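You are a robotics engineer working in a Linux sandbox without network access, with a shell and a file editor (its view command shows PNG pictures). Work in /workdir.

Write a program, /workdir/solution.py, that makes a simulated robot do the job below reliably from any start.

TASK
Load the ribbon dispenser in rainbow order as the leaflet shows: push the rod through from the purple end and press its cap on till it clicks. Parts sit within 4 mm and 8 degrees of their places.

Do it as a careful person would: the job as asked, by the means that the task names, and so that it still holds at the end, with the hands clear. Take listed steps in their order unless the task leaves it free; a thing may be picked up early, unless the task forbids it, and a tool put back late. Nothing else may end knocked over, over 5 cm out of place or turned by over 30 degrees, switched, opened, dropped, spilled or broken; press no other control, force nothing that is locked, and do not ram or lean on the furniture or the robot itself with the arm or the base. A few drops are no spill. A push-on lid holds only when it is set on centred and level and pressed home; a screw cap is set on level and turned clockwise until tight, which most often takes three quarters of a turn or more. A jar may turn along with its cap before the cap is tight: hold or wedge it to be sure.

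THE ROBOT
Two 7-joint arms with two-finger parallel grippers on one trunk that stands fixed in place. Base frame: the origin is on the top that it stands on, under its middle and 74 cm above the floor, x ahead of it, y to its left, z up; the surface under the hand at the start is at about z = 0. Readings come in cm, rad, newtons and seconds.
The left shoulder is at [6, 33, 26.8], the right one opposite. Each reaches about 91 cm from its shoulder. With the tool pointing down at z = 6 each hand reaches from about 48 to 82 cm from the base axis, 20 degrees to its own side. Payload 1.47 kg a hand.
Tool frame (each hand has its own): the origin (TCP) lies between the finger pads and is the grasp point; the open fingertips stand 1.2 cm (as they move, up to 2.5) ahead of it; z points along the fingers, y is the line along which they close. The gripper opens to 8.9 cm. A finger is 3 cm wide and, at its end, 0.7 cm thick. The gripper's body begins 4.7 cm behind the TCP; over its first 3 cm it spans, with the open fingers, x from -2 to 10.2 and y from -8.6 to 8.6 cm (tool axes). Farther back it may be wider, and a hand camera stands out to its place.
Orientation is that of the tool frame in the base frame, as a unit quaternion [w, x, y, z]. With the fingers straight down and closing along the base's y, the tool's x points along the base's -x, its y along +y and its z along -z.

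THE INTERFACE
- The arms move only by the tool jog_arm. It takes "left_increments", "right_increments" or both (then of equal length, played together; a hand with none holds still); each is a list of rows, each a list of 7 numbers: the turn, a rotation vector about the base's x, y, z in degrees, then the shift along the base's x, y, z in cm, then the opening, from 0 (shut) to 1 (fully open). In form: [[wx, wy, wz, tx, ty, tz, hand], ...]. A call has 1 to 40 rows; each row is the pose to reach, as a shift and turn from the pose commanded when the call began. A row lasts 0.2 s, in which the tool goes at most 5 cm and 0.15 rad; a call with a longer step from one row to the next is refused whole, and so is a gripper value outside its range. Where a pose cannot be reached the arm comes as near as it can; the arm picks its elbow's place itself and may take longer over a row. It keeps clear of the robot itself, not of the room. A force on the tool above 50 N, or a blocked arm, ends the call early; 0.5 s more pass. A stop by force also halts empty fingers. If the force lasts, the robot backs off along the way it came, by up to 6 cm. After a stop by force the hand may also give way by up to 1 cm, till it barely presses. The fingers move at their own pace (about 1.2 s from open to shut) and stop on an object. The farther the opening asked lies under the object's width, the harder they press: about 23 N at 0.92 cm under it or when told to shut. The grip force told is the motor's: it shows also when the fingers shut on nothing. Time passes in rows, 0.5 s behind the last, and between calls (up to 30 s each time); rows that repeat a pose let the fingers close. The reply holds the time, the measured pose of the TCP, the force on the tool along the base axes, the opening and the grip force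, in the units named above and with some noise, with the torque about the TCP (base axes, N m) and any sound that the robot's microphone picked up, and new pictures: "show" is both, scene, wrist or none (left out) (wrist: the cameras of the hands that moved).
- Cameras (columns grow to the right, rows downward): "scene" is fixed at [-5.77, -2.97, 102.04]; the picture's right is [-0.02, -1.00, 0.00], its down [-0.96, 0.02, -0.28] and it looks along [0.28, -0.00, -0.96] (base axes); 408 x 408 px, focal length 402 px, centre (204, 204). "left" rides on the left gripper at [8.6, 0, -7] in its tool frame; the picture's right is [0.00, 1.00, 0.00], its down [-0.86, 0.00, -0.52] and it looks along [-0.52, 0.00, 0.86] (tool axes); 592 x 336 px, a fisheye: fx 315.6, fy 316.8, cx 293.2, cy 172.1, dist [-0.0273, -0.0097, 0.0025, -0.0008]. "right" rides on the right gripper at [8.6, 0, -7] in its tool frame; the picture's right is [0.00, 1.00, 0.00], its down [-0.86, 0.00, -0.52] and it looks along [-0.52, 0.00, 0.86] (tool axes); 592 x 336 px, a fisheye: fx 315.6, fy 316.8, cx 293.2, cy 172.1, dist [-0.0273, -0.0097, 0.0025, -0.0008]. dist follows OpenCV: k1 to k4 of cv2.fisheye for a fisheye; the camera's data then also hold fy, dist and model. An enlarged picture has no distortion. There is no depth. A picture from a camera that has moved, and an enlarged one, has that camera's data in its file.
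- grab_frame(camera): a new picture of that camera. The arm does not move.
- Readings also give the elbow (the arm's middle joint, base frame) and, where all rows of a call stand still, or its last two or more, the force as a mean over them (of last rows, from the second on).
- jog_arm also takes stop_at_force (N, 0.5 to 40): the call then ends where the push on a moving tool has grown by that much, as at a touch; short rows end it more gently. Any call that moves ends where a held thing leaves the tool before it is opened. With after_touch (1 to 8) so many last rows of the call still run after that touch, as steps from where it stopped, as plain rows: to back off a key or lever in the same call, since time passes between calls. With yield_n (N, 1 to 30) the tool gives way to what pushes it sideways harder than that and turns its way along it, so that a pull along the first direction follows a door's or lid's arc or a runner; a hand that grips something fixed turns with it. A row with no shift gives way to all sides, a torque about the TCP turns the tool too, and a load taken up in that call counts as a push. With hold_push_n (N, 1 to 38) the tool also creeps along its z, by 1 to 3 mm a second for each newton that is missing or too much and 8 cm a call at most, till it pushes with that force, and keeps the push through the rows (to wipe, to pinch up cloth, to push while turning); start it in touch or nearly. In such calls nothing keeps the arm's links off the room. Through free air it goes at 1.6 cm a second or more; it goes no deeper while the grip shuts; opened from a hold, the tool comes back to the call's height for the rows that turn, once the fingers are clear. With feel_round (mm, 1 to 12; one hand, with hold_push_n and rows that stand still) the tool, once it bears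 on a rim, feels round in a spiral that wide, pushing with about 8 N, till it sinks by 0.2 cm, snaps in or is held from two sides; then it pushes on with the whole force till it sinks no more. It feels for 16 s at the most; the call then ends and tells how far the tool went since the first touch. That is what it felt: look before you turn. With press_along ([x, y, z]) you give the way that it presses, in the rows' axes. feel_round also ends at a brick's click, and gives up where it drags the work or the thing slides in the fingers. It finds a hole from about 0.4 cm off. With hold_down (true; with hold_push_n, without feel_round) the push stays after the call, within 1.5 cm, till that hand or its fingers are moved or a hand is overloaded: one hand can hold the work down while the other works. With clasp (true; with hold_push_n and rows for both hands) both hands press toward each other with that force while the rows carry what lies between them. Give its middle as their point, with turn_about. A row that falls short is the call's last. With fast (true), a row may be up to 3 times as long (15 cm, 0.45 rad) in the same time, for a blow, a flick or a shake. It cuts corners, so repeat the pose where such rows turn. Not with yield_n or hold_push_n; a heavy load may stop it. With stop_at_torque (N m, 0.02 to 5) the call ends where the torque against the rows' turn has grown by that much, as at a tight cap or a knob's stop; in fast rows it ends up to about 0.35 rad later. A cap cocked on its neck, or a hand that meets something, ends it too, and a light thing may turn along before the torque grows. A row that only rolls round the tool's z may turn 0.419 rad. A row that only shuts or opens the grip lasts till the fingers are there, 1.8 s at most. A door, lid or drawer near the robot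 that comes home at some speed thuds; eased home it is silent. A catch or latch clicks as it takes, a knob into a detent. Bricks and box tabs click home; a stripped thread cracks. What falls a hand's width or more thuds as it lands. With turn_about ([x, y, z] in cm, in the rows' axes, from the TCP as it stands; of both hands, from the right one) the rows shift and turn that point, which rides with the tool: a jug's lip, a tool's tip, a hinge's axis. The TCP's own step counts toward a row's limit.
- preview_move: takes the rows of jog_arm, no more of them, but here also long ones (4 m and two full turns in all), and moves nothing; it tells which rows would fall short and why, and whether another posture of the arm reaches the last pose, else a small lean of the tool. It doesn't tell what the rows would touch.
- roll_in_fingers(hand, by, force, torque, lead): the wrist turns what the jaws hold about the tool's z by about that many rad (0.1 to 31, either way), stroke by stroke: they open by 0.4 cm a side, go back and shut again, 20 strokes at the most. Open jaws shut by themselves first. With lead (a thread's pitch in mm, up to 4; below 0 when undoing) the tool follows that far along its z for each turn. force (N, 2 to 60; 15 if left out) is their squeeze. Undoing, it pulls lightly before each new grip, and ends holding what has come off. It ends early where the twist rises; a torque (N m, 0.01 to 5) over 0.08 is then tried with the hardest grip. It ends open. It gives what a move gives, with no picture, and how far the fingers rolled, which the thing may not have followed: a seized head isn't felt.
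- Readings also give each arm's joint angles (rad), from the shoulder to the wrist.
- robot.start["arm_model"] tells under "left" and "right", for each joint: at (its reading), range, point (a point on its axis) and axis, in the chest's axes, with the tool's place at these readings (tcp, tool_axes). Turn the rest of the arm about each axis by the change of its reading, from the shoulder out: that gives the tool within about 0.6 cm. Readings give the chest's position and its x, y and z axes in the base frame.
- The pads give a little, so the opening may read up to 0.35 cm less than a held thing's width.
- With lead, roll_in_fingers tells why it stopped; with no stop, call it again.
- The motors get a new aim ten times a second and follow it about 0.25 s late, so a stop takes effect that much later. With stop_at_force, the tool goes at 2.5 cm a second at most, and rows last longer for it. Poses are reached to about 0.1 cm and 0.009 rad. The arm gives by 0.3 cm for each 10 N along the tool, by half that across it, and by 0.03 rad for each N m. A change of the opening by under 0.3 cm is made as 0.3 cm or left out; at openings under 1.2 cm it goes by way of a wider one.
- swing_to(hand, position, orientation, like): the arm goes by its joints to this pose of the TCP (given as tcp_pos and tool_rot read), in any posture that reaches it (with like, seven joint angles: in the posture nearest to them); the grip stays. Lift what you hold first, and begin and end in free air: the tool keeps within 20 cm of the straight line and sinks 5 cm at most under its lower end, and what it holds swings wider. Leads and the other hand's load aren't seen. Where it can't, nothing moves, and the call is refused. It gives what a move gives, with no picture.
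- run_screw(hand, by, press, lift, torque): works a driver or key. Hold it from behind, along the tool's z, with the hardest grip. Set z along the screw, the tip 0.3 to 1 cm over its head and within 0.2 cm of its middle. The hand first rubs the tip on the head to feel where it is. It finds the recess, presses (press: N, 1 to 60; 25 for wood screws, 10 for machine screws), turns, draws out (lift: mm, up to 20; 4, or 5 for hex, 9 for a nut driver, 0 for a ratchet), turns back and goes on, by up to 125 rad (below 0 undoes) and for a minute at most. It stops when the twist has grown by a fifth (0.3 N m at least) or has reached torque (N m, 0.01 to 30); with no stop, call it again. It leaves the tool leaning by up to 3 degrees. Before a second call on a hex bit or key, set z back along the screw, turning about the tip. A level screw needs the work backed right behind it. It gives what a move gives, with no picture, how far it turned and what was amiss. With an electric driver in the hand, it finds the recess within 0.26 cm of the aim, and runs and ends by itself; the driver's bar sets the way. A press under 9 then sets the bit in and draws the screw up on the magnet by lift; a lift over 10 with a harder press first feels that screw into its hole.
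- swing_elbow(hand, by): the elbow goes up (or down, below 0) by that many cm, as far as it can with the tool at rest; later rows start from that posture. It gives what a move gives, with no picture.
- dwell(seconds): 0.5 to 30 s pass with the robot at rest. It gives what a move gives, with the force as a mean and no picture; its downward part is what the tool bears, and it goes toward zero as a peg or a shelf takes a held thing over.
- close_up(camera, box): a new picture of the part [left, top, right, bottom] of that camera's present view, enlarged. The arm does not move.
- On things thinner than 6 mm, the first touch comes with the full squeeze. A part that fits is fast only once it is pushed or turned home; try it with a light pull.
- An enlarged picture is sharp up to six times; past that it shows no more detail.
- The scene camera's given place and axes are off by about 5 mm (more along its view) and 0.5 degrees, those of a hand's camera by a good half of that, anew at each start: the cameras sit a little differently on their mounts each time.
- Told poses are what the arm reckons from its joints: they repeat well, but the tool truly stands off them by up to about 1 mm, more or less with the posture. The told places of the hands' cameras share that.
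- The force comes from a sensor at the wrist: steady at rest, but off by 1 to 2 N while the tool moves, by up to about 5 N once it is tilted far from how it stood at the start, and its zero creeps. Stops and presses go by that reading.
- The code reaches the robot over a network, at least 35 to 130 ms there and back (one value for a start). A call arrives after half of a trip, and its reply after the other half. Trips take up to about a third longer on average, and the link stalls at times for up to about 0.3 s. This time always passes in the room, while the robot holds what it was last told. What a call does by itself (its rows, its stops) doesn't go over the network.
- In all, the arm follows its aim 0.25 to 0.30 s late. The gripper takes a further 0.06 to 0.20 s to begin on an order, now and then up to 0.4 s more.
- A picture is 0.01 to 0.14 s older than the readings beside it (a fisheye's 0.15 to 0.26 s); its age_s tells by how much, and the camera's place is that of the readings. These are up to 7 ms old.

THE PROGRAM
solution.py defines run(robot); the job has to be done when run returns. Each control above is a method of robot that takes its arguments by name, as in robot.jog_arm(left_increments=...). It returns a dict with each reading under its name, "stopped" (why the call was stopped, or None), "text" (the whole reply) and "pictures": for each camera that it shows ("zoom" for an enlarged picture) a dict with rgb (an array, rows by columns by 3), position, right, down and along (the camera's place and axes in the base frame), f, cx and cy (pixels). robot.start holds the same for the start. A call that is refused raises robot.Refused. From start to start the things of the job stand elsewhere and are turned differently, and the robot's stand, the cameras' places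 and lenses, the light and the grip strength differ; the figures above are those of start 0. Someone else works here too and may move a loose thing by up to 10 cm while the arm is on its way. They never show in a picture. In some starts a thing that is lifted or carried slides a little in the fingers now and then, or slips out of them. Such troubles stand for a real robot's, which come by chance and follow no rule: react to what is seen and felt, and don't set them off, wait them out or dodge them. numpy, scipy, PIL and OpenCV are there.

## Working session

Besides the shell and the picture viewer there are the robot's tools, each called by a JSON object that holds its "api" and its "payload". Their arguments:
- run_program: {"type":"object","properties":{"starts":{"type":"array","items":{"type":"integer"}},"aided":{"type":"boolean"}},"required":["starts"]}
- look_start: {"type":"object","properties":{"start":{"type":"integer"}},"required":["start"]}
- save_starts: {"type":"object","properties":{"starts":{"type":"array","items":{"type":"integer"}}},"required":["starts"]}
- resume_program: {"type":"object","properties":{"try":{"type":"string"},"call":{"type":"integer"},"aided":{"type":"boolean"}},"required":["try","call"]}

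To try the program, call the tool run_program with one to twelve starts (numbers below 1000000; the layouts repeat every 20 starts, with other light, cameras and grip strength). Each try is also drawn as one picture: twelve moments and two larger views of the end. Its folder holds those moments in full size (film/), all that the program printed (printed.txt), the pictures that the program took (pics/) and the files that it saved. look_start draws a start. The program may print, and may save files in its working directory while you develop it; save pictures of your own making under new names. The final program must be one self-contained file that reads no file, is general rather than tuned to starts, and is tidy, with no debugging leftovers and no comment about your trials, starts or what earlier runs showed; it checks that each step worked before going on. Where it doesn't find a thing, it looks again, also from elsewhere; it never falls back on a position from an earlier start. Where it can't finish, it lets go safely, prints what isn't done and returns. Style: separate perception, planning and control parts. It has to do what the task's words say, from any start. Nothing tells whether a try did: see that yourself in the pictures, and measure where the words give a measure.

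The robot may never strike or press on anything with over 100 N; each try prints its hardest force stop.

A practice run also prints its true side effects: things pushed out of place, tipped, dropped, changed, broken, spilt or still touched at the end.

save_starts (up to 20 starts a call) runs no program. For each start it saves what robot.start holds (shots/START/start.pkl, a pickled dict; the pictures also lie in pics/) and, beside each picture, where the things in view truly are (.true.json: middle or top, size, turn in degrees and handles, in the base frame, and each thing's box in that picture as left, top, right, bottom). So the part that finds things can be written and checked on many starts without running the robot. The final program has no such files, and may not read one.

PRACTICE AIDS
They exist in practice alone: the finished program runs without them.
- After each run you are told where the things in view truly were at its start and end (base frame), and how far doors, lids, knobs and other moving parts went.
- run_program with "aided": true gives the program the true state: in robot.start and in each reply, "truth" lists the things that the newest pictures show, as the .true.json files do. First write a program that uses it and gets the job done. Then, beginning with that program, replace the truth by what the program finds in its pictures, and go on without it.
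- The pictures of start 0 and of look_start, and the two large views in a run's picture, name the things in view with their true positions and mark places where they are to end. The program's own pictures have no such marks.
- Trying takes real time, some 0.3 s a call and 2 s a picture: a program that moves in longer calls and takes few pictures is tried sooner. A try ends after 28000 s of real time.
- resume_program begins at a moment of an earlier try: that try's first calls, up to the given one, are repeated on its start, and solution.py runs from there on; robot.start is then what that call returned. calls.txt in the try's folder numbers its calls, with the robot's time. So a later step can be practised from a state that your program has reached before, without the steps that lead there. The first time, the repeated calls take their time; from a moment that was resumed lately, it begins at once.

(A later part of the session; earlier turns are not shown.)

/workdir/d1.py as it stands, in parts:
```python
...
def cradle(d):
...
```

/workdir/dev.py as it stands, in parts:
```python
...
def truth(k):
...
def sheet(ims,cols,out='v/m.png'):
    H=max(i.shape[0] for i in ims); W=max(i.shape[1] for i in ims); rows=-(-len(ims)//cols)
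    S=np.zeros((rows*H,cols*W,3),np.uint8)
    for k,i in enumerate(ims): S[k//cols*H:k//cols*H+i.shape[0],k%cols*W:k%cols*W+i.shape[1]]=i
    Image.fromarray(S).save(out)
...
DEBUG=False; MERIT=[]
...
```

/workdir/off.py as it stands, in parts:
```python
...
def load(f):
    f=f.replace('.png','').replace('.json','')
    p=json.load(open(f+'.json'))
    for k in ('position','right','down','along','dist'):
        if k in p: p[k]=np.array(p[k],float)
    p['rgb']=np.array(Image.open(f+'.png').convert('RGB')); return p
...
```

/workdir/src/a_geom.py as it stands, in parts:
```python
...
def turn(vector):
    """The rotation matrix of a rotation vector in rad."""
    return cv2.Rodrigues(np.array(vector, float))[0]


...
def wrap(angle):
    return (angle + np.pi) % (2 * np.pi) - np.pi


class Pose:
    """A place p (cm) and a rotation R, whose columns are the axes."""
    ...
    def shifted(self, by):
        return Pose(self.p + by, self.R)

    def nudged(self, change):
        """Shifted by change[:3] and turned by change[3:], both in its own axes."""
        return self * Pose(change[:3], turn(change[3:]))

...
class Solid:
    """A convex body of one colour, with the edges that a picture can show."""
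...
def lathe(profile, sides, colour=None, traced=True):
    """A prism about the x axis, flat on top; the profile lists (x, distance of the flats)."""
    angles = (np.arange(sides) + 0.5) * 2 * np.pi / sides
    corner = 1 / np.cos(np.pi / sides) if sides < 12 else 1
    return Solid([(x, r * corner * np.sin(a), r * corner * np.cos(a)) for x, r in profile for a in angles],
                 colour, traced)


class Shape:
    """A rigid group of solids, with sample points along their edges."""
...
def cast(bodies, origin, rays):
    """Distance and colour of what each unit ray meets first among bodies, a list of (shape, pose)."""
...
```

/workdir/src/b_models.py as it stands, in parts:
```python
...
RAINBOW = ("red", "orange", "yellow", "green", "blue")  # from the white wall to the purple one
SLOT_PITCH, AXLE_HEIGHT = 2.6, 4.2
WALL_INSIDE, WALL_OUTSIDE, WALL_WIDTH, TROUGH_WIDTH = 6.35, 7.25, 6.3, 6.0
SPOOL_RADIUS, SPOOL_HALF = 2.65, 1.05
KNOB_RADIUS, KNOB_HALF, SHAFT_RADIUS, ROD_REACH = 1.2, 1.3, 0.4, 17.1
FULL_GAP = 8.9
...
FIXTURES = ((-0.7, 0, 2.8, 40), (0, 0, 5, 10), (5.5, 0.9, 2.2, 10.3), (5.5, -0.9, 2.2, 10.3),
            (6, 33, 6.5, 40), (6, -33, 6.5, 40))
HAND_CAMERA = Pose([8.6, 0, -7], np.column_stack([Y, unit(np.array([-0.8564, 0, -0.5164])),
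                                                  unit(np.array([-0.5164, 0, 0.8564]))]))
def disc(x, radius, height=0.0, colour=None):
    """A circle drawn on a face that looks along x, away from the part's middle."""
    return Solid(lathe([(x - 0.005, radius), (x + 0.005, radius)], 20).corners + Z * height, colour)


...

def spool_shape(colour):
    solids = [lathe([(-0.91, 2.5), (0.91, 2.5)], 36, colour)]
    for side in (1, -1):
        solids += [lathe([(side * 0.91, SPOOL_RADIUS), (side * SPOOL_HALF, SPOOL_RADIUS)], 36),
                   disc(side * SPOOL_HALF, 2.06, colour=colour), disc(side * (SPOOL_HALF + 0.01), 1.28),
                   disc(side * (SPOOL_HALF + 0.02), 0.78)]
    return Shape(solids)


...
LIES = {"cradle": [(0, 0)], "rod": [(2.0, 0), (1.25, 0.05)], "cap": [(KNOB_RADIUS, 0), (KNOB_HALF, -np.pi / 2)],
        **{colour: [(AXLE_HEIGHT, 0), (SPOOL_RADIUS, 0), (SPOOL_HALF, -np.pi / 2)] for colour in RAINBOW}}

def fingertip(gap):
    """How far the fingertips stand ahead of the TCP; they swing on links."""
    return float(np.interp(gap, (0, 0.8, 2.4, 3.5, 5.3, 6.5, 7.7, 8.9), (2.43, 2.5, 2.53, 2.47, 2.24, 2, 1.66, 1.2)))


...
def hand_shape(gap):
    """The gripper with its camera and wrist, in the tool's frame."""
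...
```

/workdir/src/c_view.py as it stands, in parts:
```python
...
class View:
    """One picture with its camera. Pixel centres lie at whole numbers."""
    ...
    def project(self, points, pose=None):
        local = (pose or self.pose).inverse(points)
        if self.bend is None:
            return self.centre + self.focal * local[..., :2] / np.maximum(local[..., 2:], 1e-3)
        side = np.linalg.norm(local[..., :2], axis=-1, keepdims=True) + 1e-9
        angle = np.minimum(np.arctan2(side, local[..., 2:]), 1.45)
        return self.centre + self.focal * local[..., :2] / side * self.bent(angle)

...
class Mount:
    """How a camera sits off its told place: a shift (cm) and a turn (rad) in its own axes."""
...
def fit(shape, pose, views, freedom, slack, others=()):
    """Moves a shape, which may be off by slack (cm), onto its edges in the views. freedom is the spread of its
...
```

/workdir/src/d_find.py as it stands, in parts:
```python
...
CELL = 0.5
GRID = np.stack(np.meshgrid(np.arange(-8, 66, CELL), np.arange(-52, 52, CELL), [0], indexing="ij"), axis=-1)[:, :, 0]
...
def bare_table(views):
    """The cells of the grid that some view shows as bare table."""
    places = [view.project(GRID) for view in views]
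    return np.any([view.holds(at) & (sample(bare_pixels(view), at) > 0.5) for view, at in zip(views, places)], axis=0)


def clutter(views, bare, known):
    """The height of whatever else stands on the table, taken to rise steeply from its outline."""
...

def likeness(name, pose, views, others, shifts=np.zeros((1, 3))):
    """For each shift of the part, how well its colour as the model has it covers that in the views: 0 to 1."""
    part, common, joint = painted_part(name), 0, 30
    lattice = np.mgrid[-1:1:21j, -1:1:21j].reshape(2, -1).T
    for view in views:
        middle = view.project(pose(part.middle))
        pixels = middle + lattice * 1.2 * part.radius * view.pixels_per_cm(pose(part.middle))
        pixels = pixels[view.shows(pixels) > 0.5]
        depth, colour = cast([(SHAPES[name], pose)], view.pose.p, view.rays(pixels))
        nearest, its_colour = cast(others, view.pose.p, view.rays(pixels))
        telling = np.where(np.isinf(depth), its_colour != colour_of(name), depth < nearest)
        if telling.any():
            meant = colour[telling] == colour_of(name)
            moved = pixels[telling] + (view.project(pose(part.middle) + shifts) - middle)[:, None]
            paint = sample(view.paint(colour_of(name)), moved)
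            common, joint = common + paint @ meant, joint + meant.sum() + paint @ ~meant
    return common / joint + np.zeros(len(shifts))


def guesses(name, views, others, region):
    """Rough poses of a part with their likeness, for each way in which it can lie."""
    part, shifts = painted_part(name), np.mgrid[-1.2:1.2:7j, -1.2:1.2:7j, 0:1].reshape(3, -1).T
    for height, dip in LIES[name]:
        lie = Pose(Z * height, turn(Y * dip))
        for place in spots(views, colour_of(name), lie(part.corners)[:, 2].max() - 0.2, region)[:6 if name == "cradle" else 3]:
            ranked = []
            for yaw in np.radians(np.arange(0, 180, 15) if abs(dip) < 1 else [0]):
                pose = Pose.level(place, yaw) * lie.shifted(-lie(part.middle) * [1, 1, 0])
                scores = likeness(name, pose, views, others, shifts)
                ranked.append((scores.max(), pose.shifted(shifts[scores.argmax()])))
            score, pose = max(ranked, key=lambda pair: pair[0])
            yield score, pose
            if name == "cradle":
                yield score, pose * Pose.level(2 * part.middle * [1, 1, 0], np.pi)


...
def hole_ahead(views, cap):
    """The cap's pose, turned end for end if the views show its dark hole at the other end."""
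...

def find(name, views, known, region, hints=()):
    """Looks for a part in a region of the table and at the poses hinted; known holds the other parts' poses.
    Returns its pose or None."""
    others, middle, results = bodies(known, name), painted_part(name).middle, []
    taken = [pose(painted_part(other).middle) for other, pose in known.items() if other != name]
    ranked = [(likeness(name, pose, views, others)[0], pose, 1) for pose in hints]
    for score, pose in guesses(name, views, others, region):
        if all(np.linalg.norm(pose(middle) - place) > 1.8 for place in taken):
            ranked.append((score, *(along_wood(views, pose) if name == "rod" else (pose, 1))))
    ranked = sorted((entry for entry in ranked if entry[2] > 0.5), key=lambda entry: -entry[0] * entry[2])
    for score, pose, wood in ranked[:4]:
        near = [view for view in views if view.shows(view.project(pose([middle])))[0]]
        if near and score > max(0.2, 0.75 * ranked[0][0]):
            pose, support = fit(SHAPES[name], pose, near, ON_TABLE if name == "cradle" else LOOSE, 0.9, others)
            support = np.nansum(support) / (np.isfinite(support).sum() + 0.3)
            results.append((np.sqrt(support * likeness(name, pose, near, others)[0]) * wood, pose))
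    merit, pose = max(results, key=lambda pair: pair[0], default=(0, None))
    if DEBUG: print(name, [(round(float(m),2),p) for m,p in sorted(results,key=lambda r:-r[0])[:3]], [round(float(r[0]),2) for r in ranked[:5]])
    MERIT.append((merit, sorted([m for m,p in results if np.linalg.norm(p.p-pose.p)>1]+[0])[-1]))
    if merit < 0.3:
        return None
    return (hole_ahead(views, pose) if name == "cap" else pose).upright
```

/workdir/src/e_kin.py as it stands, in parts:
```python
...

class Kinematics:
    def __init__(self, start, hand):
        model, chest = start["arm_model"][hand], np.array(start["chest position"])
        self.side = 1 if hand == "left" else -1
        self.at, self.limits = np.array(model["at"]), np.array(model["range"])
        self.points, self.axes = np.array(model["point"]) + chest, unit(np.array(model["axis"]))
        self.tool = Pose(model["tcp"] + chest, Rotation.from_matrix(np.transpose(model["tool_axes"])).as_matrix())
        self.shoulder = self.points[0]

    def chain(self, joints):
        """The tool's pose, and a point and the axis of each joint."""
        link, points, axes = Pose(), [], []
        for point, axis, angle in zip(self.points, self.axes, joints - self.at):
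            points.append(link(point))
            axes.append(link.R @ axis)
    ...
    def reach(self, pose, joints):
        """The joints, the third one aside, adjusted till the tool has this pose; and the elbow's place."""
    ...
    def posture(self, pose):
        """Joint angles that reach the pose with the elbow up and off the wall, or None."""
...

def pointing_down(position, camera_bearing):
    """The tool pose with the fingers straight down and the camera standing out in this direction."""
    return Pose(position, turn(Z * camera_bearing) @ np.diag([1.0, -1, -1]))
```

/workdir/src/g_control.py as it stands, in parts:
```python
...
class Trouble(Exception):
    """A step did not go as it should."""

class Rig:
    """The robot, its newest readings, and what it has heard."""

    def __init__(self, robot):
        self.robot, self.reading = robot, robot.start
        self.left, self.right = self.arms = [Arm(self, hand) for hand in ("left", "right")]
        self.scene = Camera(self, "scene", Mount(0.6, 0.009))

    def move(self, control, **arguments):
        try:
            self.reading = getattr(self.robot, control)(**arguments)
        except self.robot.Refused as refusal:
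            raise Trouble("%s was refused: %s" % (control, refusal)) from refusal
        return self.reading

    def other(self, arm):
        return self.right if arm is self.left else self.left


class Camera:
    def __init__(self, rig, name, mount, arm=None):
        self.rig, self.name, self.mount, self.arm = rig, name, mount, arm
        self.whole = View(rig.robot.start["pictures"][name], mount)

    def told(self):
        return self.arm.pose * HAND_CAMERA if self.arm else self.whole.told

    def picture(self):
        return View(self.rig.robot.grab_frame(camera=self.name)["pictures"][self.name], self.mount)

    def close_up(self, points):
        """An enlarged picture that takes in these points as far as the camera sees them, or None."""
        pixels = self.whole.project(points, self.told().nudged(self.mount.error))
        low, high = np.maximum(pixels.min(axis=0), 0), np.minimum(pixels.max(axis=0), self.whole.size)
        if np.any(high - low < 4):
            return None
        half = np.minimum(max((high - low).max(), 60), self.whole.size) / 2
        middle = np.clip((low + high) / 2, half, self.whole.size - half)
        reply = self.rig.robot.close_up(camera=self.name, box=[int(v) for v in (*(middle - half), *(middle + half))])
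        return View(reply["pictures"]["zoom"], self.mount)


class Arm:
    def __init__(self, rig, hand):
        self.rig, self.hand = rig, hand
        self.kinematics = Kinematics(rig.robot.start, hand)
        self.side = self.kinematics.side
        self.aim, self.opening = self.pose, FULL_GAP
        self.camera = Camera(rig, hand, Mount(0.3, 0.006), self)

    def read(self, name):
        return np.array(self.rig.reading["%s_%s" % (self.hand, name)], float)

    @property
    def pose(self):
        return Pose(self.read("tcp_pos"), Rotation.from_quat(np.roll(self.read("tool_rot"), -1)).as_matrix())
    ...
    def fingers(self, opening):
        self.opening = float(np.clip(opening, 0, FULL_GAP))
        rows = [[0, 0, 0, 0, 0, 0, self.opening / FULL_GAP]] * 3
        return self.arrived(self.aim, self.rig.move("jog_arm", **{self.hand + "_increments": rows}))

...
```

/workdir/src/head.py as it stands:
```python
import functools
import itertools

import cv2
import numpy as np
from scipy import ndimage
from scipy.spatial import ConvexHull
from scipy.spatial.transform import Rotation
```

View /workdir/start0/pics/000_scene.png

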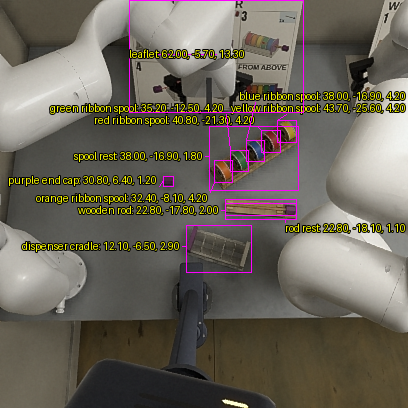

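```bash
cd /workdir && python3 - <<'PY'
import re
s=open('src/b_models.py').read()
s=s.replace('''def fingertip(gap):''','''def home(name):
    """Where a part belongs, in the cradle's frame."""
    if name in RAINBOW:
        return Pose([(RAINBOW.index(name) - 2) * SLOT_PITCH, 0, AXLE_HEIGHT])
    side = 1 if name == "rod" else -1
    return Pose.level([side * (WALL_OUTSIDE + KNOB_HALF), 0, AXLE_HEIGHT], np.pi * (name == "rod"))


@functools.cache
def loaded_cradle(seated):
    """The cradle with these parts in it."""
    return Shape(SHAPES["cradle"].solids + [Solid(home(name)(solid.corners), solid.colour, False)
                                            for name in seated for solid in SHAPES[name].solids[:3]])


def fingertip(gap):''')
s=s.replace("def spool_shape(colour):\n    solids = [lathe([(-0.91, 2.5), (0.91, 2.5)], 36, colour)]\n    for side in (1, -1):\n        solids += [lathe([(side * 0.91, SPOOL_RADIUS), (side * SPOOL_HALF, SPOOL_RADIUS)], 36),\n                   disc(side * SPOOL_HALF, 2.06, colour=colour), disc(side * (SPOOL_HALF + 0.01), 1.28),\n",
"def spool_shape(colour):\n    solids = [lathe([(-0.91, 2.5), (0.91, 2.5)], 36, colour)]\n    solids += [lathe([(side * 0.91, SPOOL_RADIUS), (side * SPOOL_HALF, SPOOL_RADIUS)], 36) for side in (1, -1)]\n    for side in (1, -1):\n        solids += [disc(side * SPOOL_HALF, 2.06, colour=colour), disc(side * (SPOOL_HALF + 0.01), 1.28),\n")
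open('src/b_models.py','w').write(s)

s=open('src/d_find.py').read()
s=s.replace("def likeness(name, pose, views, others,","def likeness(name, shape, pose, views, others,").replace("cast([(SHAPES[name], pose)], view.pose.p","cast([(shape, pose)], view.pose.p")
s=s.replace("def guesses(name, views, others, region):","def guesses(name, shape, views, others, region):").replace("scores = likeness(name, pose,","scores = likeness(name, shape, pose,")
s=s.replace("def find(name, views, known, region, hints=()):","def find(name, shape, views, known, region, hints=()):").replace("likeness(name, pose, views, others)[0], pose, 1)","likeness(name, shape, pose, views, others)[0], pose, 1)")
s=s.replace("in guesses(name, views, others, region)","in guesses(name, shape, views, others, region)").replace("fit(SHAPES[name], pose, near,","fit(shape, pose, near,").replace("likeness(name, pose, near, others)","likeness(name, shape, pose, near, others)")
s=re.sub(r"    if DEBUG.*\n    MERIT.*\n","",s)
s=s.replace('''    if merit < 0.3:
        return None
    return (hole_ahead(views, pose) if name == "cap" else pose).upright''','''    return pose.upright if merit > 0.3 else None


def off_home(name, pose, cradle):
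    """How far a part is from its place in the cradle, and how far its axis is off."""
    place = cradle * home(name)
    along = pose.axis @ place.axis
    return np.linalg.norm(pose.p - place.p), np.arccos(min(abs(along) if name != "rod" else along, 1))


class World:
    """What is known of the table: the poses of the loose parts, what sits in the cradle, and the height of all else."""

    def __init__(self):
        self.poses, self.seated, self.clutter = {}, (), None

    def shape(self, name):
        return loaded_cradle(self.seated) if name == "cradle" else SHAPES[name]

    def bodies(self, but=None):
        return [(self.shape(name), pose) for name, pose in self.poses.items() if name != but]

    def seat(self, name):
        self.poses.pop(name, None)
        self.seated += (name,)

    def survey(self, views, held):
        """Finds all parts but the held ones anew; earlier poses only serve as hints."""
        bare, found = bare_table(views), {}
        region = (ndimage.distance_transform_edt(~bare) * CELL < 5) & (GRID[..., 0] > 3)
        for name in (name for name in SHAPES if name not in held):
            hints = [self.poses[name]] if name in self.poses else []
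            if name in self.seated and "cradle" in found:
                hints.append(found["cradle"] * home(name))
            pose = find(name, self.shape(name), views, found, region, hints)
            if pose is not None:
                found[name] = pose
        self.clutter = clutter(views, bare, found)
        self.poses, self.seated = dict(found), ()
        for name in found if "cradle" in found else ():
            if name != "cradle" and np.all(np.less(off_home(name, found[name], found["cradle"]), (0.6, 0.2))):
                self.seat(name)''')
open('src/d_find.py','w').write(s)

s=open('src/e_kin.py').read()
s=s.replace('''        self.shoulder = self.points[0]
''','''        self.shoulder = self.points[0]
        self.parked = pointing_down([44, 34 if hand == "left" else -38, 32], self.side * np.pi / 2)
''')
i=s.index('def pointing_down'); pd=s[i:]; s=s[:i].rstrip()+'\n'
s=s.replace('class Kinematics:\n',pd.strip()+'\n\n\nclass Kinematics:\n    """The joints of one arm."""\n\n')
open('src/e_kin.py','w').write(s)
PY
cat > src/f_plan.py <<'EOF'
# ---------------------------------------------------------------- planning: room, grips and routes

HOVER = 14.0  # height of the TCP at which a hand and its load pass over the parts
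LEAST_ROOM = 0.4
WIDTHS = {"cradle": TROUGH_WIDTH, "rod": 2 * KNOB_RADIUS, "cap": 2 * KNOB_RADIUS,
          **dict.fromkeys(RAINBOW, 2 * SPOOL_RADIUS)}
KNOB_OVERHANG = 0.65  # fingers stand this far off the middle of a knob, so that they stay clear of the wall
Grip = collections.namedtuple("Grip", "tool width cost")  # the tool's pose in the part's frame
Transfer = collections.namedtuple("Transfer", "arm grip goal")


class Space:
    """The room above the table, as the distance from any point to the nearest thing."""

    def __init__(self, world, but=None):
        heights = world.clutter.copy()
        for x, y, radius, height in FIXTURES:
            heights = np.maximum(heights, height * (np.linalg.norm(GRID - [x, y, 0], axis=-1) < radius))
        if but in world.poses and world.poses[but](SHAPES[but].corners)[:, 2].min() > 0.45:
            beside = ndimage.distance_transform_edt(~self.footprint(world.poses[but](SHAPES[but].corners))) * CELL
            heights = np.where(beside < 4, heights - world.clutter, heights)  # its own rest leaves it free to take
        for shape, pose in world.bodies(but):
            for corners in (pose(solid.corners) for solid in shape.solids):
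                heights = np.maximum(heights, corners[:, 2].max() * self.footprint(corners))
        self.distance = (ndimage.distance_transform_edt(heights[..., None] <= np.arange(0, 30, CELL)) - 0.5) * CELL

    @staticmethod
    def cells(points):
        return (points - GRID[0, 0]) / CELL

    def footprint(self, corners):
        outline = cv2.convexHull(self.cells(corners)[:, 1::-1].round().astype(np.int32))
        return cv2.fillConvexPoly(np.zeros(GRID.shape[:2], np.uint8), outline, 1) > 0

    def room(self, points):
        """The least distance of the points, which lie along the last axis but one."""
        cells = np.moveaxis(self.cells(points), -1, 0)
        return ndimage.map_coordinates(self.distance, cells, order=1, mode="nearest").min(axis=-1)


def crowding(room):
    """The cost of having little room."""
    return np.where(room < LEAST_ROOM, np.inf, 1 / np.clip(room, LEAST_ROOM, 4))


def opening_for(width):
    return round(width + 1.6, 1)


def hand_points(grip):
    """The open hand around a part, in the part's frame."""
    return grip.tool(hand_shape(opening_for(grip.width)).points)


def grip_across(along, level, width, camera_bearing, pitch=0.0, cost=0.0):
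    """A grip from above across a part's axis, with the fingers' ends down to this level of the part's frame."""
    tool = Pose(R=turn(Y * pitch)) * pointing_down([0, 0, 0], camera_bearing)
    tips = np.array([along, 0, level + 1.65 * abs(np.sin(pitch))])
    return Grip(tool.shifted(tips - tool.R[:, 2] * fingertip(width)), width, cost + 2 * abs(pitch))


def working_grips(name, seated=()):
    """The grips with which a part can be put into its place."""
    if name == "cradle":
        return [grip_across(along, 1.5, TROUGH_WIDTH, bearing, pitch, abs(along) / 4)
                for along in (0, 2, -2, 4, -4) for bearing in (0, np.pi) for pitch in (0, 0.26, -0.26)
                if abs(along + 8 * pitch) < 4.5]
    if name in RAINBOW:
        slot = RAINBOW.index(name)
        blocked = [0.75 if not 0 <= k < 5 else 0.4 * (RAINBOW[k] in seated) for k in (slot - 1, slot + 1)]
        along = blocked[0] - blocked[1] if max(blocked) < 0.75 else 0.75 * np.sign(2 - slot)
        return [grip_across(along, -1.0, WIDTHS[name], bearing) for bearing in (0, np.pi)]
    return [grip_across(-KNOB_OVERHANG, -0.75, WIDTHS[name], np.pi)]


def any_grips(name):
    """The grips with which a part can at least be moved."""
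    places = {"rod": [(0, -0.75, 2 * KNOB_RADIUS)] + [(along, -0.35, 2 * SHAFT_RADIUS) for along in (6, 8.5, 11)],
              "cap": [(0, -0.95, 2 * KNOB_RADIUS)]}.get(name, [(0, -1.5, 2 * SPOOL_RADIUS)])
    return [grip_across(along, level, width, bearing, pitch, float(width < 1))
            for along, level, width in places for bearing in (0, np.pi)
            for pitch in ((0, 0.26, -0.26, 0.52, -0.52) if width > 1 else (0,))]


def hovering(tool):
    return Pose([*tool.p[:2], max(tool.p[2], HOVER)], tool.R)


def off_the_other_hand(arm, points):
    """The distance of points from the column in which the other hand stands."""
    return np.linalg.norm(points[..., :2] - arm.other.aim.p[:2], axis=-1).min() - 7


def reaches(arm, tool):
    """Whether an arm can come down to a pose from above."""
    parked = arm.other.kinematics.parked.p
    return (np.linalg.norm((tool(hand_shape(FULL_GAP).corners) - parked)[:, :2], axis=1).min() > 8
            and arm.kinematics.posture(tool) is not None and arm.kinematics.posture(hovering(tool)) is not None)


def plan_transfer(arms, pose, grips, goals, space):
    """The handiest way to bring a part from its pose to one of the goals, given with their costs; or None."""
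    options = []
    for grip in grips:
        hand, tool = hand_points(grip), pose * grip.tool
        taking = grip.cost + crowding(space.room(pose(hand)))
        able = [arm for arm in arms if np.isfinite(taking) and pose(hand)[:, 2].min() > 0.1 and reaches(arm, tool)]
        for cost, goal in goals if able else ():
            cost += taking + crowding(space.room(goal(hand)))
            options += [(cost - 0.01 * arm.side * tool.p[1], Transfer(arm, grip, goal))
                        for arm in able if np.isfinite(cost)]
    options = (transfer for _, transfer in sorted(options, key=lambda option: option[0]))
    return next((t for t in options if reaches(t.arm, t.goal * t.grip.tool)), None)


def roomy_poses(space, points, lie, yaws):
    """Poses on the middle of the table at which these points have room, with their costs, the best first."""
    places, poses = np.mgrid[18:50:2, -20:21:2, 0:1].reshape(3, -1).T, []
    for k, yaw in enumerate(yaws):
        turned = Pose.level([0, 0, 0], yaw) * lie
        costs = (crowding(space.room(turned(points) + places[:, None])) + 0.02 * k
                 + 0.01 * np.linalg.norm(places - [32, 0, 0], axis=1))
        poses += [(cost, turned.shifted(place)) for cost, place in zip(costs, places) if np.isfinite(cost)]
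    return sorted(poses, key=lambda pair: pair[0])


ROD_START = home("rod") * Pose([-(ROD_REACH - KNOB_HALF + 1.5), 0, 0])
CAP_START = home("cap") * Pose([-3.0, 0, 0])
WORK_YAWS = np.radians(-90 + np.array([0, 15, -15, 30, -30, 45, -45]))
# Where the other hand looks from at the rod's tip, in the cradle's frame.
ROD_LOOKOUTS = [pointing_down([4, side * 7, HOVER + 1], np.pi + side * -0.2) for side in (1, -1)]


@functools.cache
def work_points():
    """All that needs room around the cradle while it is loaded, in its frame."""
    rod, cap = (working_grips(name)[0] for name in ("rod", "cap"))
    with_rod = np.r_[hand_points(rod), SHAPES["rod"].points[::6]]
    groups = [SHAPES["cradle"].corners * [1.15, 1.5, 1], CAP_START(hand_points(cap)), home("cap")(hand_points(cap))]
    groups += [ROD_START(with_rod + X * depth) for depth in np.linspace(0, ROD_REACH, 6)]
    points = np.concatenate(groups)
    return points[np.unique(points.round(), axis=0, return_index=True)[1]]


def workable(rig, cradle, space):
    """Whether the right hand can put in the rod and the left one the cap with the cradle here."""
    rod, cap = (working_grips(name)[0].tool for name in ("rod", "cap"))
    tools = [(rig.right, ROD_START * rod), (rig.right, home("rod") * rod),
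             (rig.left, CAP_START * cap), (rig.left, home("cap") * cap), *((rig.left, pose) for pose in ROD_LOOKOUTS)]
    return (space.room(cradle(work_points())) > LEAST_ROOM and abs(wrap(cradle.yaw + np.pi / 2)) < 0.95
            and all(reaches(arm, cradle * tool) for arm, tool in tools))


def plan_route(arm, goal, points, space):
    """Poses with their joint angles through which an arm can swing to a goal with these points clear; or None."""
    kinematics = arm.kinematics
    start, end = arm.joints, kinematics.posture(goal)
    if end is None:
        return None

    def room(joints):
        swept = np.array([kinematics.chain(q)[0](points) for q in joints])
        return min(space.room(swept).min(), swept[..., 2].min() - 2, off_the_other_hand(arm, swept))

    needed, halfway = min(2.0, room([start, end]) - 0.3), kinematics.chain((start + end) / 2)[0]
    between = (arm.aim.p + goal.p) / 2
    detours = [pointing_down([*(between + pull * ([30, 0, 0] - between))[:2], between[2] + rise], halfway.yaw)
               for rise in (0, 5, 11) for pull in (0, 0.5, 1)]
    for stops in [[]] + [[pose] for pose in detours]:
        route = [(pose, kinematics.posture(pose)) for pose in stops] + [(goal, end)]
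        legs = [start] + [joints for _, joints in route]
        if all(q is not None for q in legs) and all(room(np.linspace(a, b, 16)) > needed for a, b in zip(legs, legs[1:])):
            return route
    return None
EOF
sed -i '1i import collections' src/head.py
python3 - <<'PY'
s=open('/workdir/src/g_control.py').read()
a=s.index('class Rig:'); b=s.index('class Arm:')
s=s[:a]+'''class Rig:
    """The robot and its newest readings."""

    def __init__(self, robot):
        self.robot, self.reading = robot, robot.start
        self.left, self.right = self.arms = [Arm(self, hand) for hand in ("left", "right")]
        self.left.other, self.right.other = self.right, self.left

    def move(self, control, **arguments):
        try:
            self.reading = getattr(self.robot, control)(**arguments)
        except self.robot.Refused as refusal:
            raise Trouble("%s was refused: %s" % (control, refusal)) from refusal
        return self.reading

    def hands(self):
        return [(hand_shape(round(arm.gap, 1)), arm.pose) for arm in self.arms]


class Camera:
    """The camera on one hand."""

    def __init__(self, arm):
        self.arm, self.robot, self.mount = arm, arm.rig.robot, Mount(0.2, 0.004)
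        self.whole = View(self.robot.start["pictures"][arm.hand], self.mount)
        self.calibrated = False

    def picture(self):
        picture = self.robot.grab_frame(camera=self.arm.hand)["pictures"][self.arm.hand]
        return View(picture, self.mount, self.arm.rig.hands())

    def close_up(self, points):
        """An enlarged picture that takes in these points as far as the camera sees them."""
        pixels = self.whole.project(points, (self.arm.pose * HAND_CAMERA).nudged(self.mount.error))
        low, high = (np.clip(corner, 0, self.whole.size) for corner in (pixels.min(axis=0), pixels.max(axis=0)))
        half = np.minimum(max((high - low).max(), 60), self.whole.size) / 2
        middle = np.clip((low + high) / 2, half, self.whole.size - half)
        reply = self.robot.close_up(camera=self.arm.hand, box=[int(v) for v in (*(middle - half), *(middle + half))])
        return View(reply["pictures"]["zoom"], self.mount, self.arm.rig.hands())

    def calibrate(self):
        """Takes the colour cast from the table below, and the camera's seat from the open fingers."""
        rgb = self.picture().rgb.reshape(-1, 3) + 1
        self.mount.balance = self.mount.balance / np.median(rgb / rgb.mean(axis=1, keepdims=True), axis=0)
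        picture = self.robot.close_up(camera=self.arm.hand, box=[125, 0, 461, 336])["pictures"]["zoom"]
        self.calibrated = calibrate(View(picture, self.mount), self.arm.pose) > 0.6


'''+s[b:]
s=s.replace('''class Arm:
    def __init__(self, rig, hand):
        self.rig, self.hand = rig, hand
''','''class Arm:
    """One arm. While it carries a part, load is the part's name and in_hand its pose in the tool's frame."""

    def __init__(self, rig, hand):
        self.rig, self.hand, self.other, self.load, self.in_hand = rig, hand, None, None, None
''').replace("Camera(rig, hand, Mount(0.3, 0.006), self)","Camera(self)")
open('/workdir/src/g_control.py','w').write(s)
PY
cat > p1.py <<'EOF'
exec(open('dev.py').read())
class FakeRobot:
    def __init__(s,k): s.start=pickle.load(open('shots/%d/start.pkl'%k,'rb'))
def load_world(k):
    P,H=pickle.load(open('v/world%d.pkl'%k,'rb')); w=World(); w.poses={n:Pose(*p) for n,p in P.items()}; w.clutter=H
    T,_=truth(k); w.poses['cap']=T['cap']
    return w
def gd(t):
    if t is None: return 'NONE'
    g=t.grip
    return '%s(%.1f,c%.1f)'%(t.arm.hand[0],g.tool.p[0],g.cost)
if __name__=='__main__':
  for k in [int(a) for a in sys.argv[1:]]:
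    t0=time.time(); rig=Rig(FakeRobot(k)); w=load_world(k); out=[]
    sp=Space(w,'cradle')
    if workable(rig,w.poses['cradle'],sp): out.append('stay')
    else:
        goals=list(itertools.islice((g for g in roomy_poses(sp,work_points(),Pose(),WORK_YAWS) if workable(rig,g[1],sp)),12))
        t=plan_transfer(rig.arms,w.poses['cradle'],working_grips('cradle'),goals,sp)
        out.append('cradle %s n%d'%(gd(t),len(goals)))
        if t: w.poses['cradle']=t.goal; out.append('%.0f,%.0f,%.0f room %.1f'%(*t.goal.p[:2],np.degrees(t.goal.yaw),sp.room(t.goal(work_points()))))
        else: print(k,out); continue
    c=w.poses['cradle']
    for n in ('red','blue','orange','green','yellow'):
        sp=Space(w,n); ts=[]
        w2=World(); w2.poses={a:b for a,b in w.poses.items() if a!='cradle'}; w2.clutter=w.clutter
        sp=Space(w2,n)
        for f in (0,np.pi):
            ts.append(plan_transfer(rig.arms,w.poses[n]*Pose.level([0,0,0],f),working_grips(n,w.seated),[(0,c*home(n))],sp))
        out.append(n[:3]+' '+gd(ts[0])[0]+gd(ts[1])[0]); w.seat(n)
    for n,arm in (('rod',rig.right),('cap',rig.left)):
        sp=Space(w,n)
        t=plan_transfer([arm],w.poses[n],working_grips(n),[(0,c*(ROD_START if n=='rod' else CAP_START))],sp)
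        if t: out.append(n+' ok')
        else:
            h,dip=LIES[n][1 if n=='rod' else 0]; lie=Pose(Z*h,turn(Y*dip))
            goals=roomy_poses(sp,np.r_[SHAPES[n].corners[::3],hand_points(working_grips(n)[0])],lie,(WORK_YAWS+np.pi*(n=='rod'))[:5])[:20]
            t=plan_transfer(rig.arms,w.poses[n],any_grips(n),goals,sp)
            out.append(n+' reloc '+gd(t))
        w.seat(n)
    print(k,round(time.time()-t0),' | '.join(out),flush=True)
EOF
(python3 p1.py 0 1 2 3 4 5 6 7 8 9 > v/a.txt 2>&1 &  python3 p1.py 10 11 12 13 14 15 16 17 18 19 > v/b.txt 2>&1; wait); cat v/a.txt v/b.txt
```

```text
0 10 cradle r(-2.0,c0.5) n12 | 44,20,-90 room 3.2 | red NN | blu rr | ora rr | gre rr | yel rr | rod reloc l(0.0,c0.0) | cap ok
1 9 cradle r(0.0,c0.0) n1 | 48,-12,-135 room 0.8 | red ll | blu ll | ora rr | gre ll | yel ll | rod reloc NONE | cap reloc NONE
2 11 cradle l(0.0,c0.0) n12 | 30,6,-90 room 5.1 | red ll | blu ll | ora ll | gre ll | yel ll | rod reloc r(0.0,c0.0) | cap ok
3 9 cradle r(0.0,c0.0) n2 | 42,-8,-105 room 0.8 | red ll | blu ll | ora ll | gre ll | yel rr | rod ok | cap ok
4 10 cradle l(0.0,c0.0) n3 | 22,-20,-45 room 0.6 | red ll | blu ll | ora ll | gre ll | yel ll | rod ok | cap reloc r(0.0,c0.0)
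5 17 cradle l(0.0,c0.0) n12 | 34,2,-90 room 1.6 | red NN | blu ll | ora ll | gre ll | yel NN | rod reloc NONE | cap reloc NONE
6 ['cradle NONE n4']
7 ['cradle NONE n0']
8 13 cradle l(0.0,c0.0) n4 | 26,6,-90 room 0.6 | red NN | blu Nl | ora ll | gre ll | yel rr | rod ok | cap ok
9 ['cradle NONE n0']
10 10 cradle l(0.0,c0.0) n3 | 32,20,-135 room 1.2 | red rr | blu rr | ora ll | gre rr | yel rr | rod ok | cap reloc r(-0.7,c0.5)
11 9 cradle r(0.0,c0.0) n12 | 30,2,-90 room 1.3 | red rr | blu ll | ora ll | gre ll | yel rr | rod ok | cap ok
12 10 cradle l(-4.0,c1.0) n5 | 36,20,-135 room 1.1 | red ll | blu rr | ora ll | gre rr | yel rr | rod ok | cap reloc r(0.7,c0.5)
13 ['cradle NONE n0']
14 12 cradle r(0.0,c0.0) n8 | 30,20,-90 room 1.2 | red rr | blu rl | ora ll | gre ll | yel rr | rod reloc l(0.0,c0.0) | cap reloc NONE
15 ['cradle NONE n0']
16 16 cradle r(0.0,c0.0) n6 | 40,-20,-90 room 0.9 | red ll | blu ll | ora ll | gre ll | yel rr | rod ok | cap reloc r(0.0,c0.0)
17 15 cradle l(0.0,c0.0) n12 | 30,2,-90 room 3.2 | red ll | blu ll | ora ll | gre ll | yel rr | rod reloc l(0.0,c0.0) | cap reloc r(0.0,c0.0)
18 13 cradle l(1.5,c1.0) n10 | 36,18,-105 room 1.4 | red ll | blu rr | ora rr | gre rr | yel rr | rod reloc r(11.0,c1.0) | cap reloc l(0.0,c0.0)
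19 10 cradle l(0.5,c0.5) n8 | 34,18,-135 room 1.6 | red rr | blu rr | ora ll | gre rr | yel rr | rod ok | cap reloc r(0.0,c0.0)
```

```bash
cd /workdir && cat > p2.py <<'EOF'
exec(open('p1.py').read().split("if __name__")[0])
def mapim(w,extra=(),S=2):
    H=w.clutter.copy()
    for x,y,r,h in FIXTURES: H=np.maximum(H,h*(np.linalg.norm(GRID-[x,y,0],axis=-1)<r))
    im=np.where(H[...,None]>0,cv2.applyColorMap(np.clip(H*20,0,255).astype(np.uint8),cv2.COLORMAP_JET)[...,::-1],220).astype(np.uint8)
    im=cv2.resize(im,None,fx=S,fy=S,interpolation=cv2.INTER_NEAREST)
    col=dict(red=(255,0,0),orange=(255,128,0),yellow=(255,255,0),green=(0,160,0),blue=(0,0,255),purple=(160,0,160))
    for sh,p in w.bodies():
        for so in sh.solids:
            c=((Space.cells(p(so.corners))[:,1::-1]+.5)*S).astype(np.int32)
            cv2.fillConvexPoly(im,cv2.convexHull(c),col.get(so.colour,(120,100,70)))
    for pts in extra:
        for c in ((Space.cells(pts)[:,1::-1]+.5)*S).astype(int): cv2.circle(im,tuple(c.tolist()),0,(0,0,0),-1)
    return np.ascontiguousarray(im[::-1,::-1])
if __name__=='__main__':
    ims=[]
    for k in range(20):
        im=mapim(load_world(k)); cv2.putText(im,str(k),(5,280),0,0.8,(0,0,0),2); ims.append(im)
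    sheet(ims,4)
EOF
python3 p2.py
```

```text
(no output)
```

View /workdir/v/m.png

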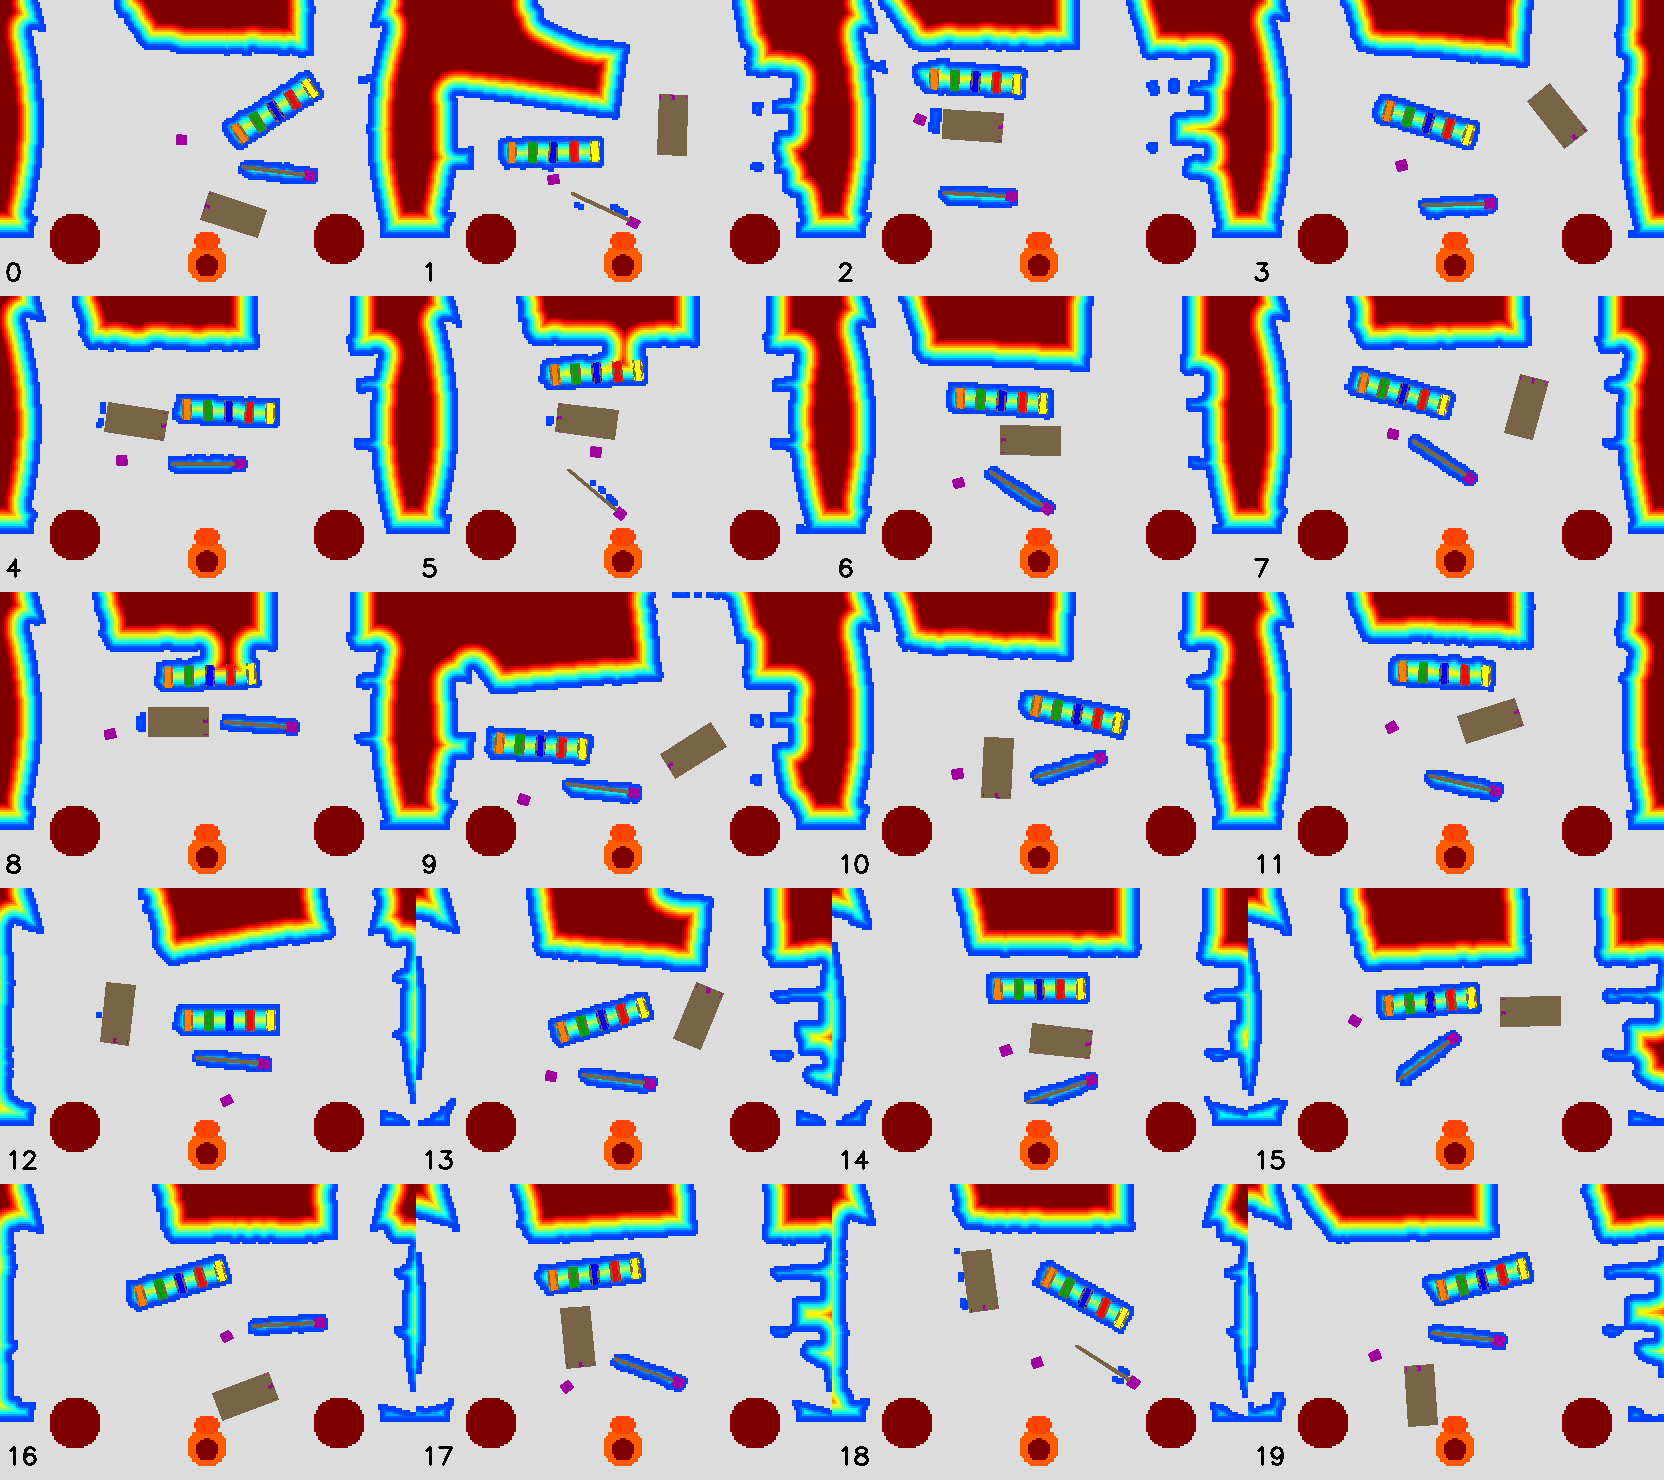

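```bash
cd /workdir && cat > /tmp/t.py <<'EOF'
exec(open('p1.py').read().split("if __name__")[0])
rig=Rig(FakeRobot(0))
for a in rig.arms:
    k=a.kinematics; print(k.limits.T); q=k.posture(k.parked); print(q); t,p,ax=k.chain(q); print(t); print(np.c_[p,ax])
k=rig.right.kinematics
for r in (18,20,21,22,23,24,25):
    for z in (3,6,14):
        pose=pointing_down([6+r,-33,z],-np.pi/2)
        print(r,z,k.reach(pose,np.array([0,0,0,2.2,0,1,1.57]))[0])
t=time.time()
for i in range(20): k.posture(pointing_down([30,0,5+i],0))
print((time.time()-t)/20)
t=time.time()
for i in range(20): k.posture(pointing_down([20,-33,5+i],0))
print((time.time()-t)/20)
EOF
python3 /tmp/t.py
```

```text
[[-3.054 -2.025 -3.054 -0.052 -3.054 -1.658 -3.054]
 [ 3.054  2.059  3.054  3.159  3.054  3.107  3.054]]
[-0.027 -0.336  0.     2.116 -0.     1.361  1.544]
[44.00 34.00 32.00] heading 90.0 slope 0.0
[[ 5.99  32.99  26.82   0.     0.    -1.   ]
 [ 5.99  32.99  26.82  -0.027  1.     0.   ]
 [-3.662 32.738 54.485  0.329  0.009 -0.944]
 [ 1.295 32.863 56.215 -0.027  1.     0.   ]
 [36.399 33.798 56.679 -0.978 -0.026  0.208]
 [36.399 33.798 56.679 -0.027  1.     0.   ]
 [43.994 34.001 46.98  -0.    -0.     1.   ]]
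[[-3.054 -2.025 -3.054 -0.052 -3.054 -1.658 -3.054]
 [ 3.054  2.059  3.054  3.159  3.054  3.107  3.054]]
[-0.13  -0.325  0.     2.106 -0.     1.36   1.44 ]
[44.00 -38.00 32.00] heading -90.0 slope 0.0
[[  5.99  -33.01   26.82    0.      0.      1.   ]
 [  5.99  -33.01   26.82    0.13    0.992   0.   ]
 [ -3.278 -31.789  54.587  -0.316   0.042   0.948]
 [  1.655 -32.444  56.266   0.13    0.991   0.   ]
 [ 36.466 -37.01   56.677   0.97   -0.127  -0.209]
 [ 36.466 -37.01   56.677   0.13    0.991  -0.   ]
 [ 44.004 -38.005  46.98   -0.      0.     -1.   ]]
18 3 [ 0.    -0.651  0.     3.263 -0.     0.53   1.571]
18 6 [ 0.001 -0.877  0.     3.239 -0.     0.779  1.571]
18 14 [ 0.001 -1.131  0.     3.078 -0.     1.195  1.571]
20 3 [ 0.    -0.508  0.     3.192 -0.     0.458  1.571]
20 6 [ 0.    -0.71   0.     3.173 -0.     0.679  1.571]
20 14 [ 0.001 -0.991  0.     3.032 -0.     1.101  1.571]
21 3 [ 0.    -0.449  0.     3.158 -0.     0.433  1.571]
21 6 [ 0.    -0.644  0.     3.141 -0.     0.645  1.571]
21 14 [ 0.    -0.926  0.     3.007 -0.     1.061  1.571]
22 3 [ 0.    -0.396  0.     3.124 -0.     0.414  1.571]
22 6 [ 0.    -0.581  0.     3.108 -0.     0.614  1.571]
22 14 [ 0.    -0.864  0.     2.981 -0.     1.025  1.571]
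23 3 [ 0.    -0.349  0.     3.09  -0.     0.401  1.571]
23 6 [ 0.    -0.523  0.     3.075 -0.     0.59   1.571]
23 14 [ 0.    -0.806  0.     2.955 -0.     0.993  1.571]
24 3 [ 0.    -0.306  0.     3.056 -0.     0.391  1.571]
24 6 [ 0.    -0.471  0.     3.042 -0.     0.571  1.571]
24 14 [ 0.    -0.753  0.     2.93  -0.     0.966  1.571]
25 3 [ 0.    -0.266  0.     3.023 -0.     0.385  1.571]
25 6 [ 0.    -0.422  0.     3.009 -0.     0.555  1.571]
25 14 [ 0.    -0.699  0.     2.901 -0.     0.94   1.571]
0.0014351248741149903
0.009283113479614257
```

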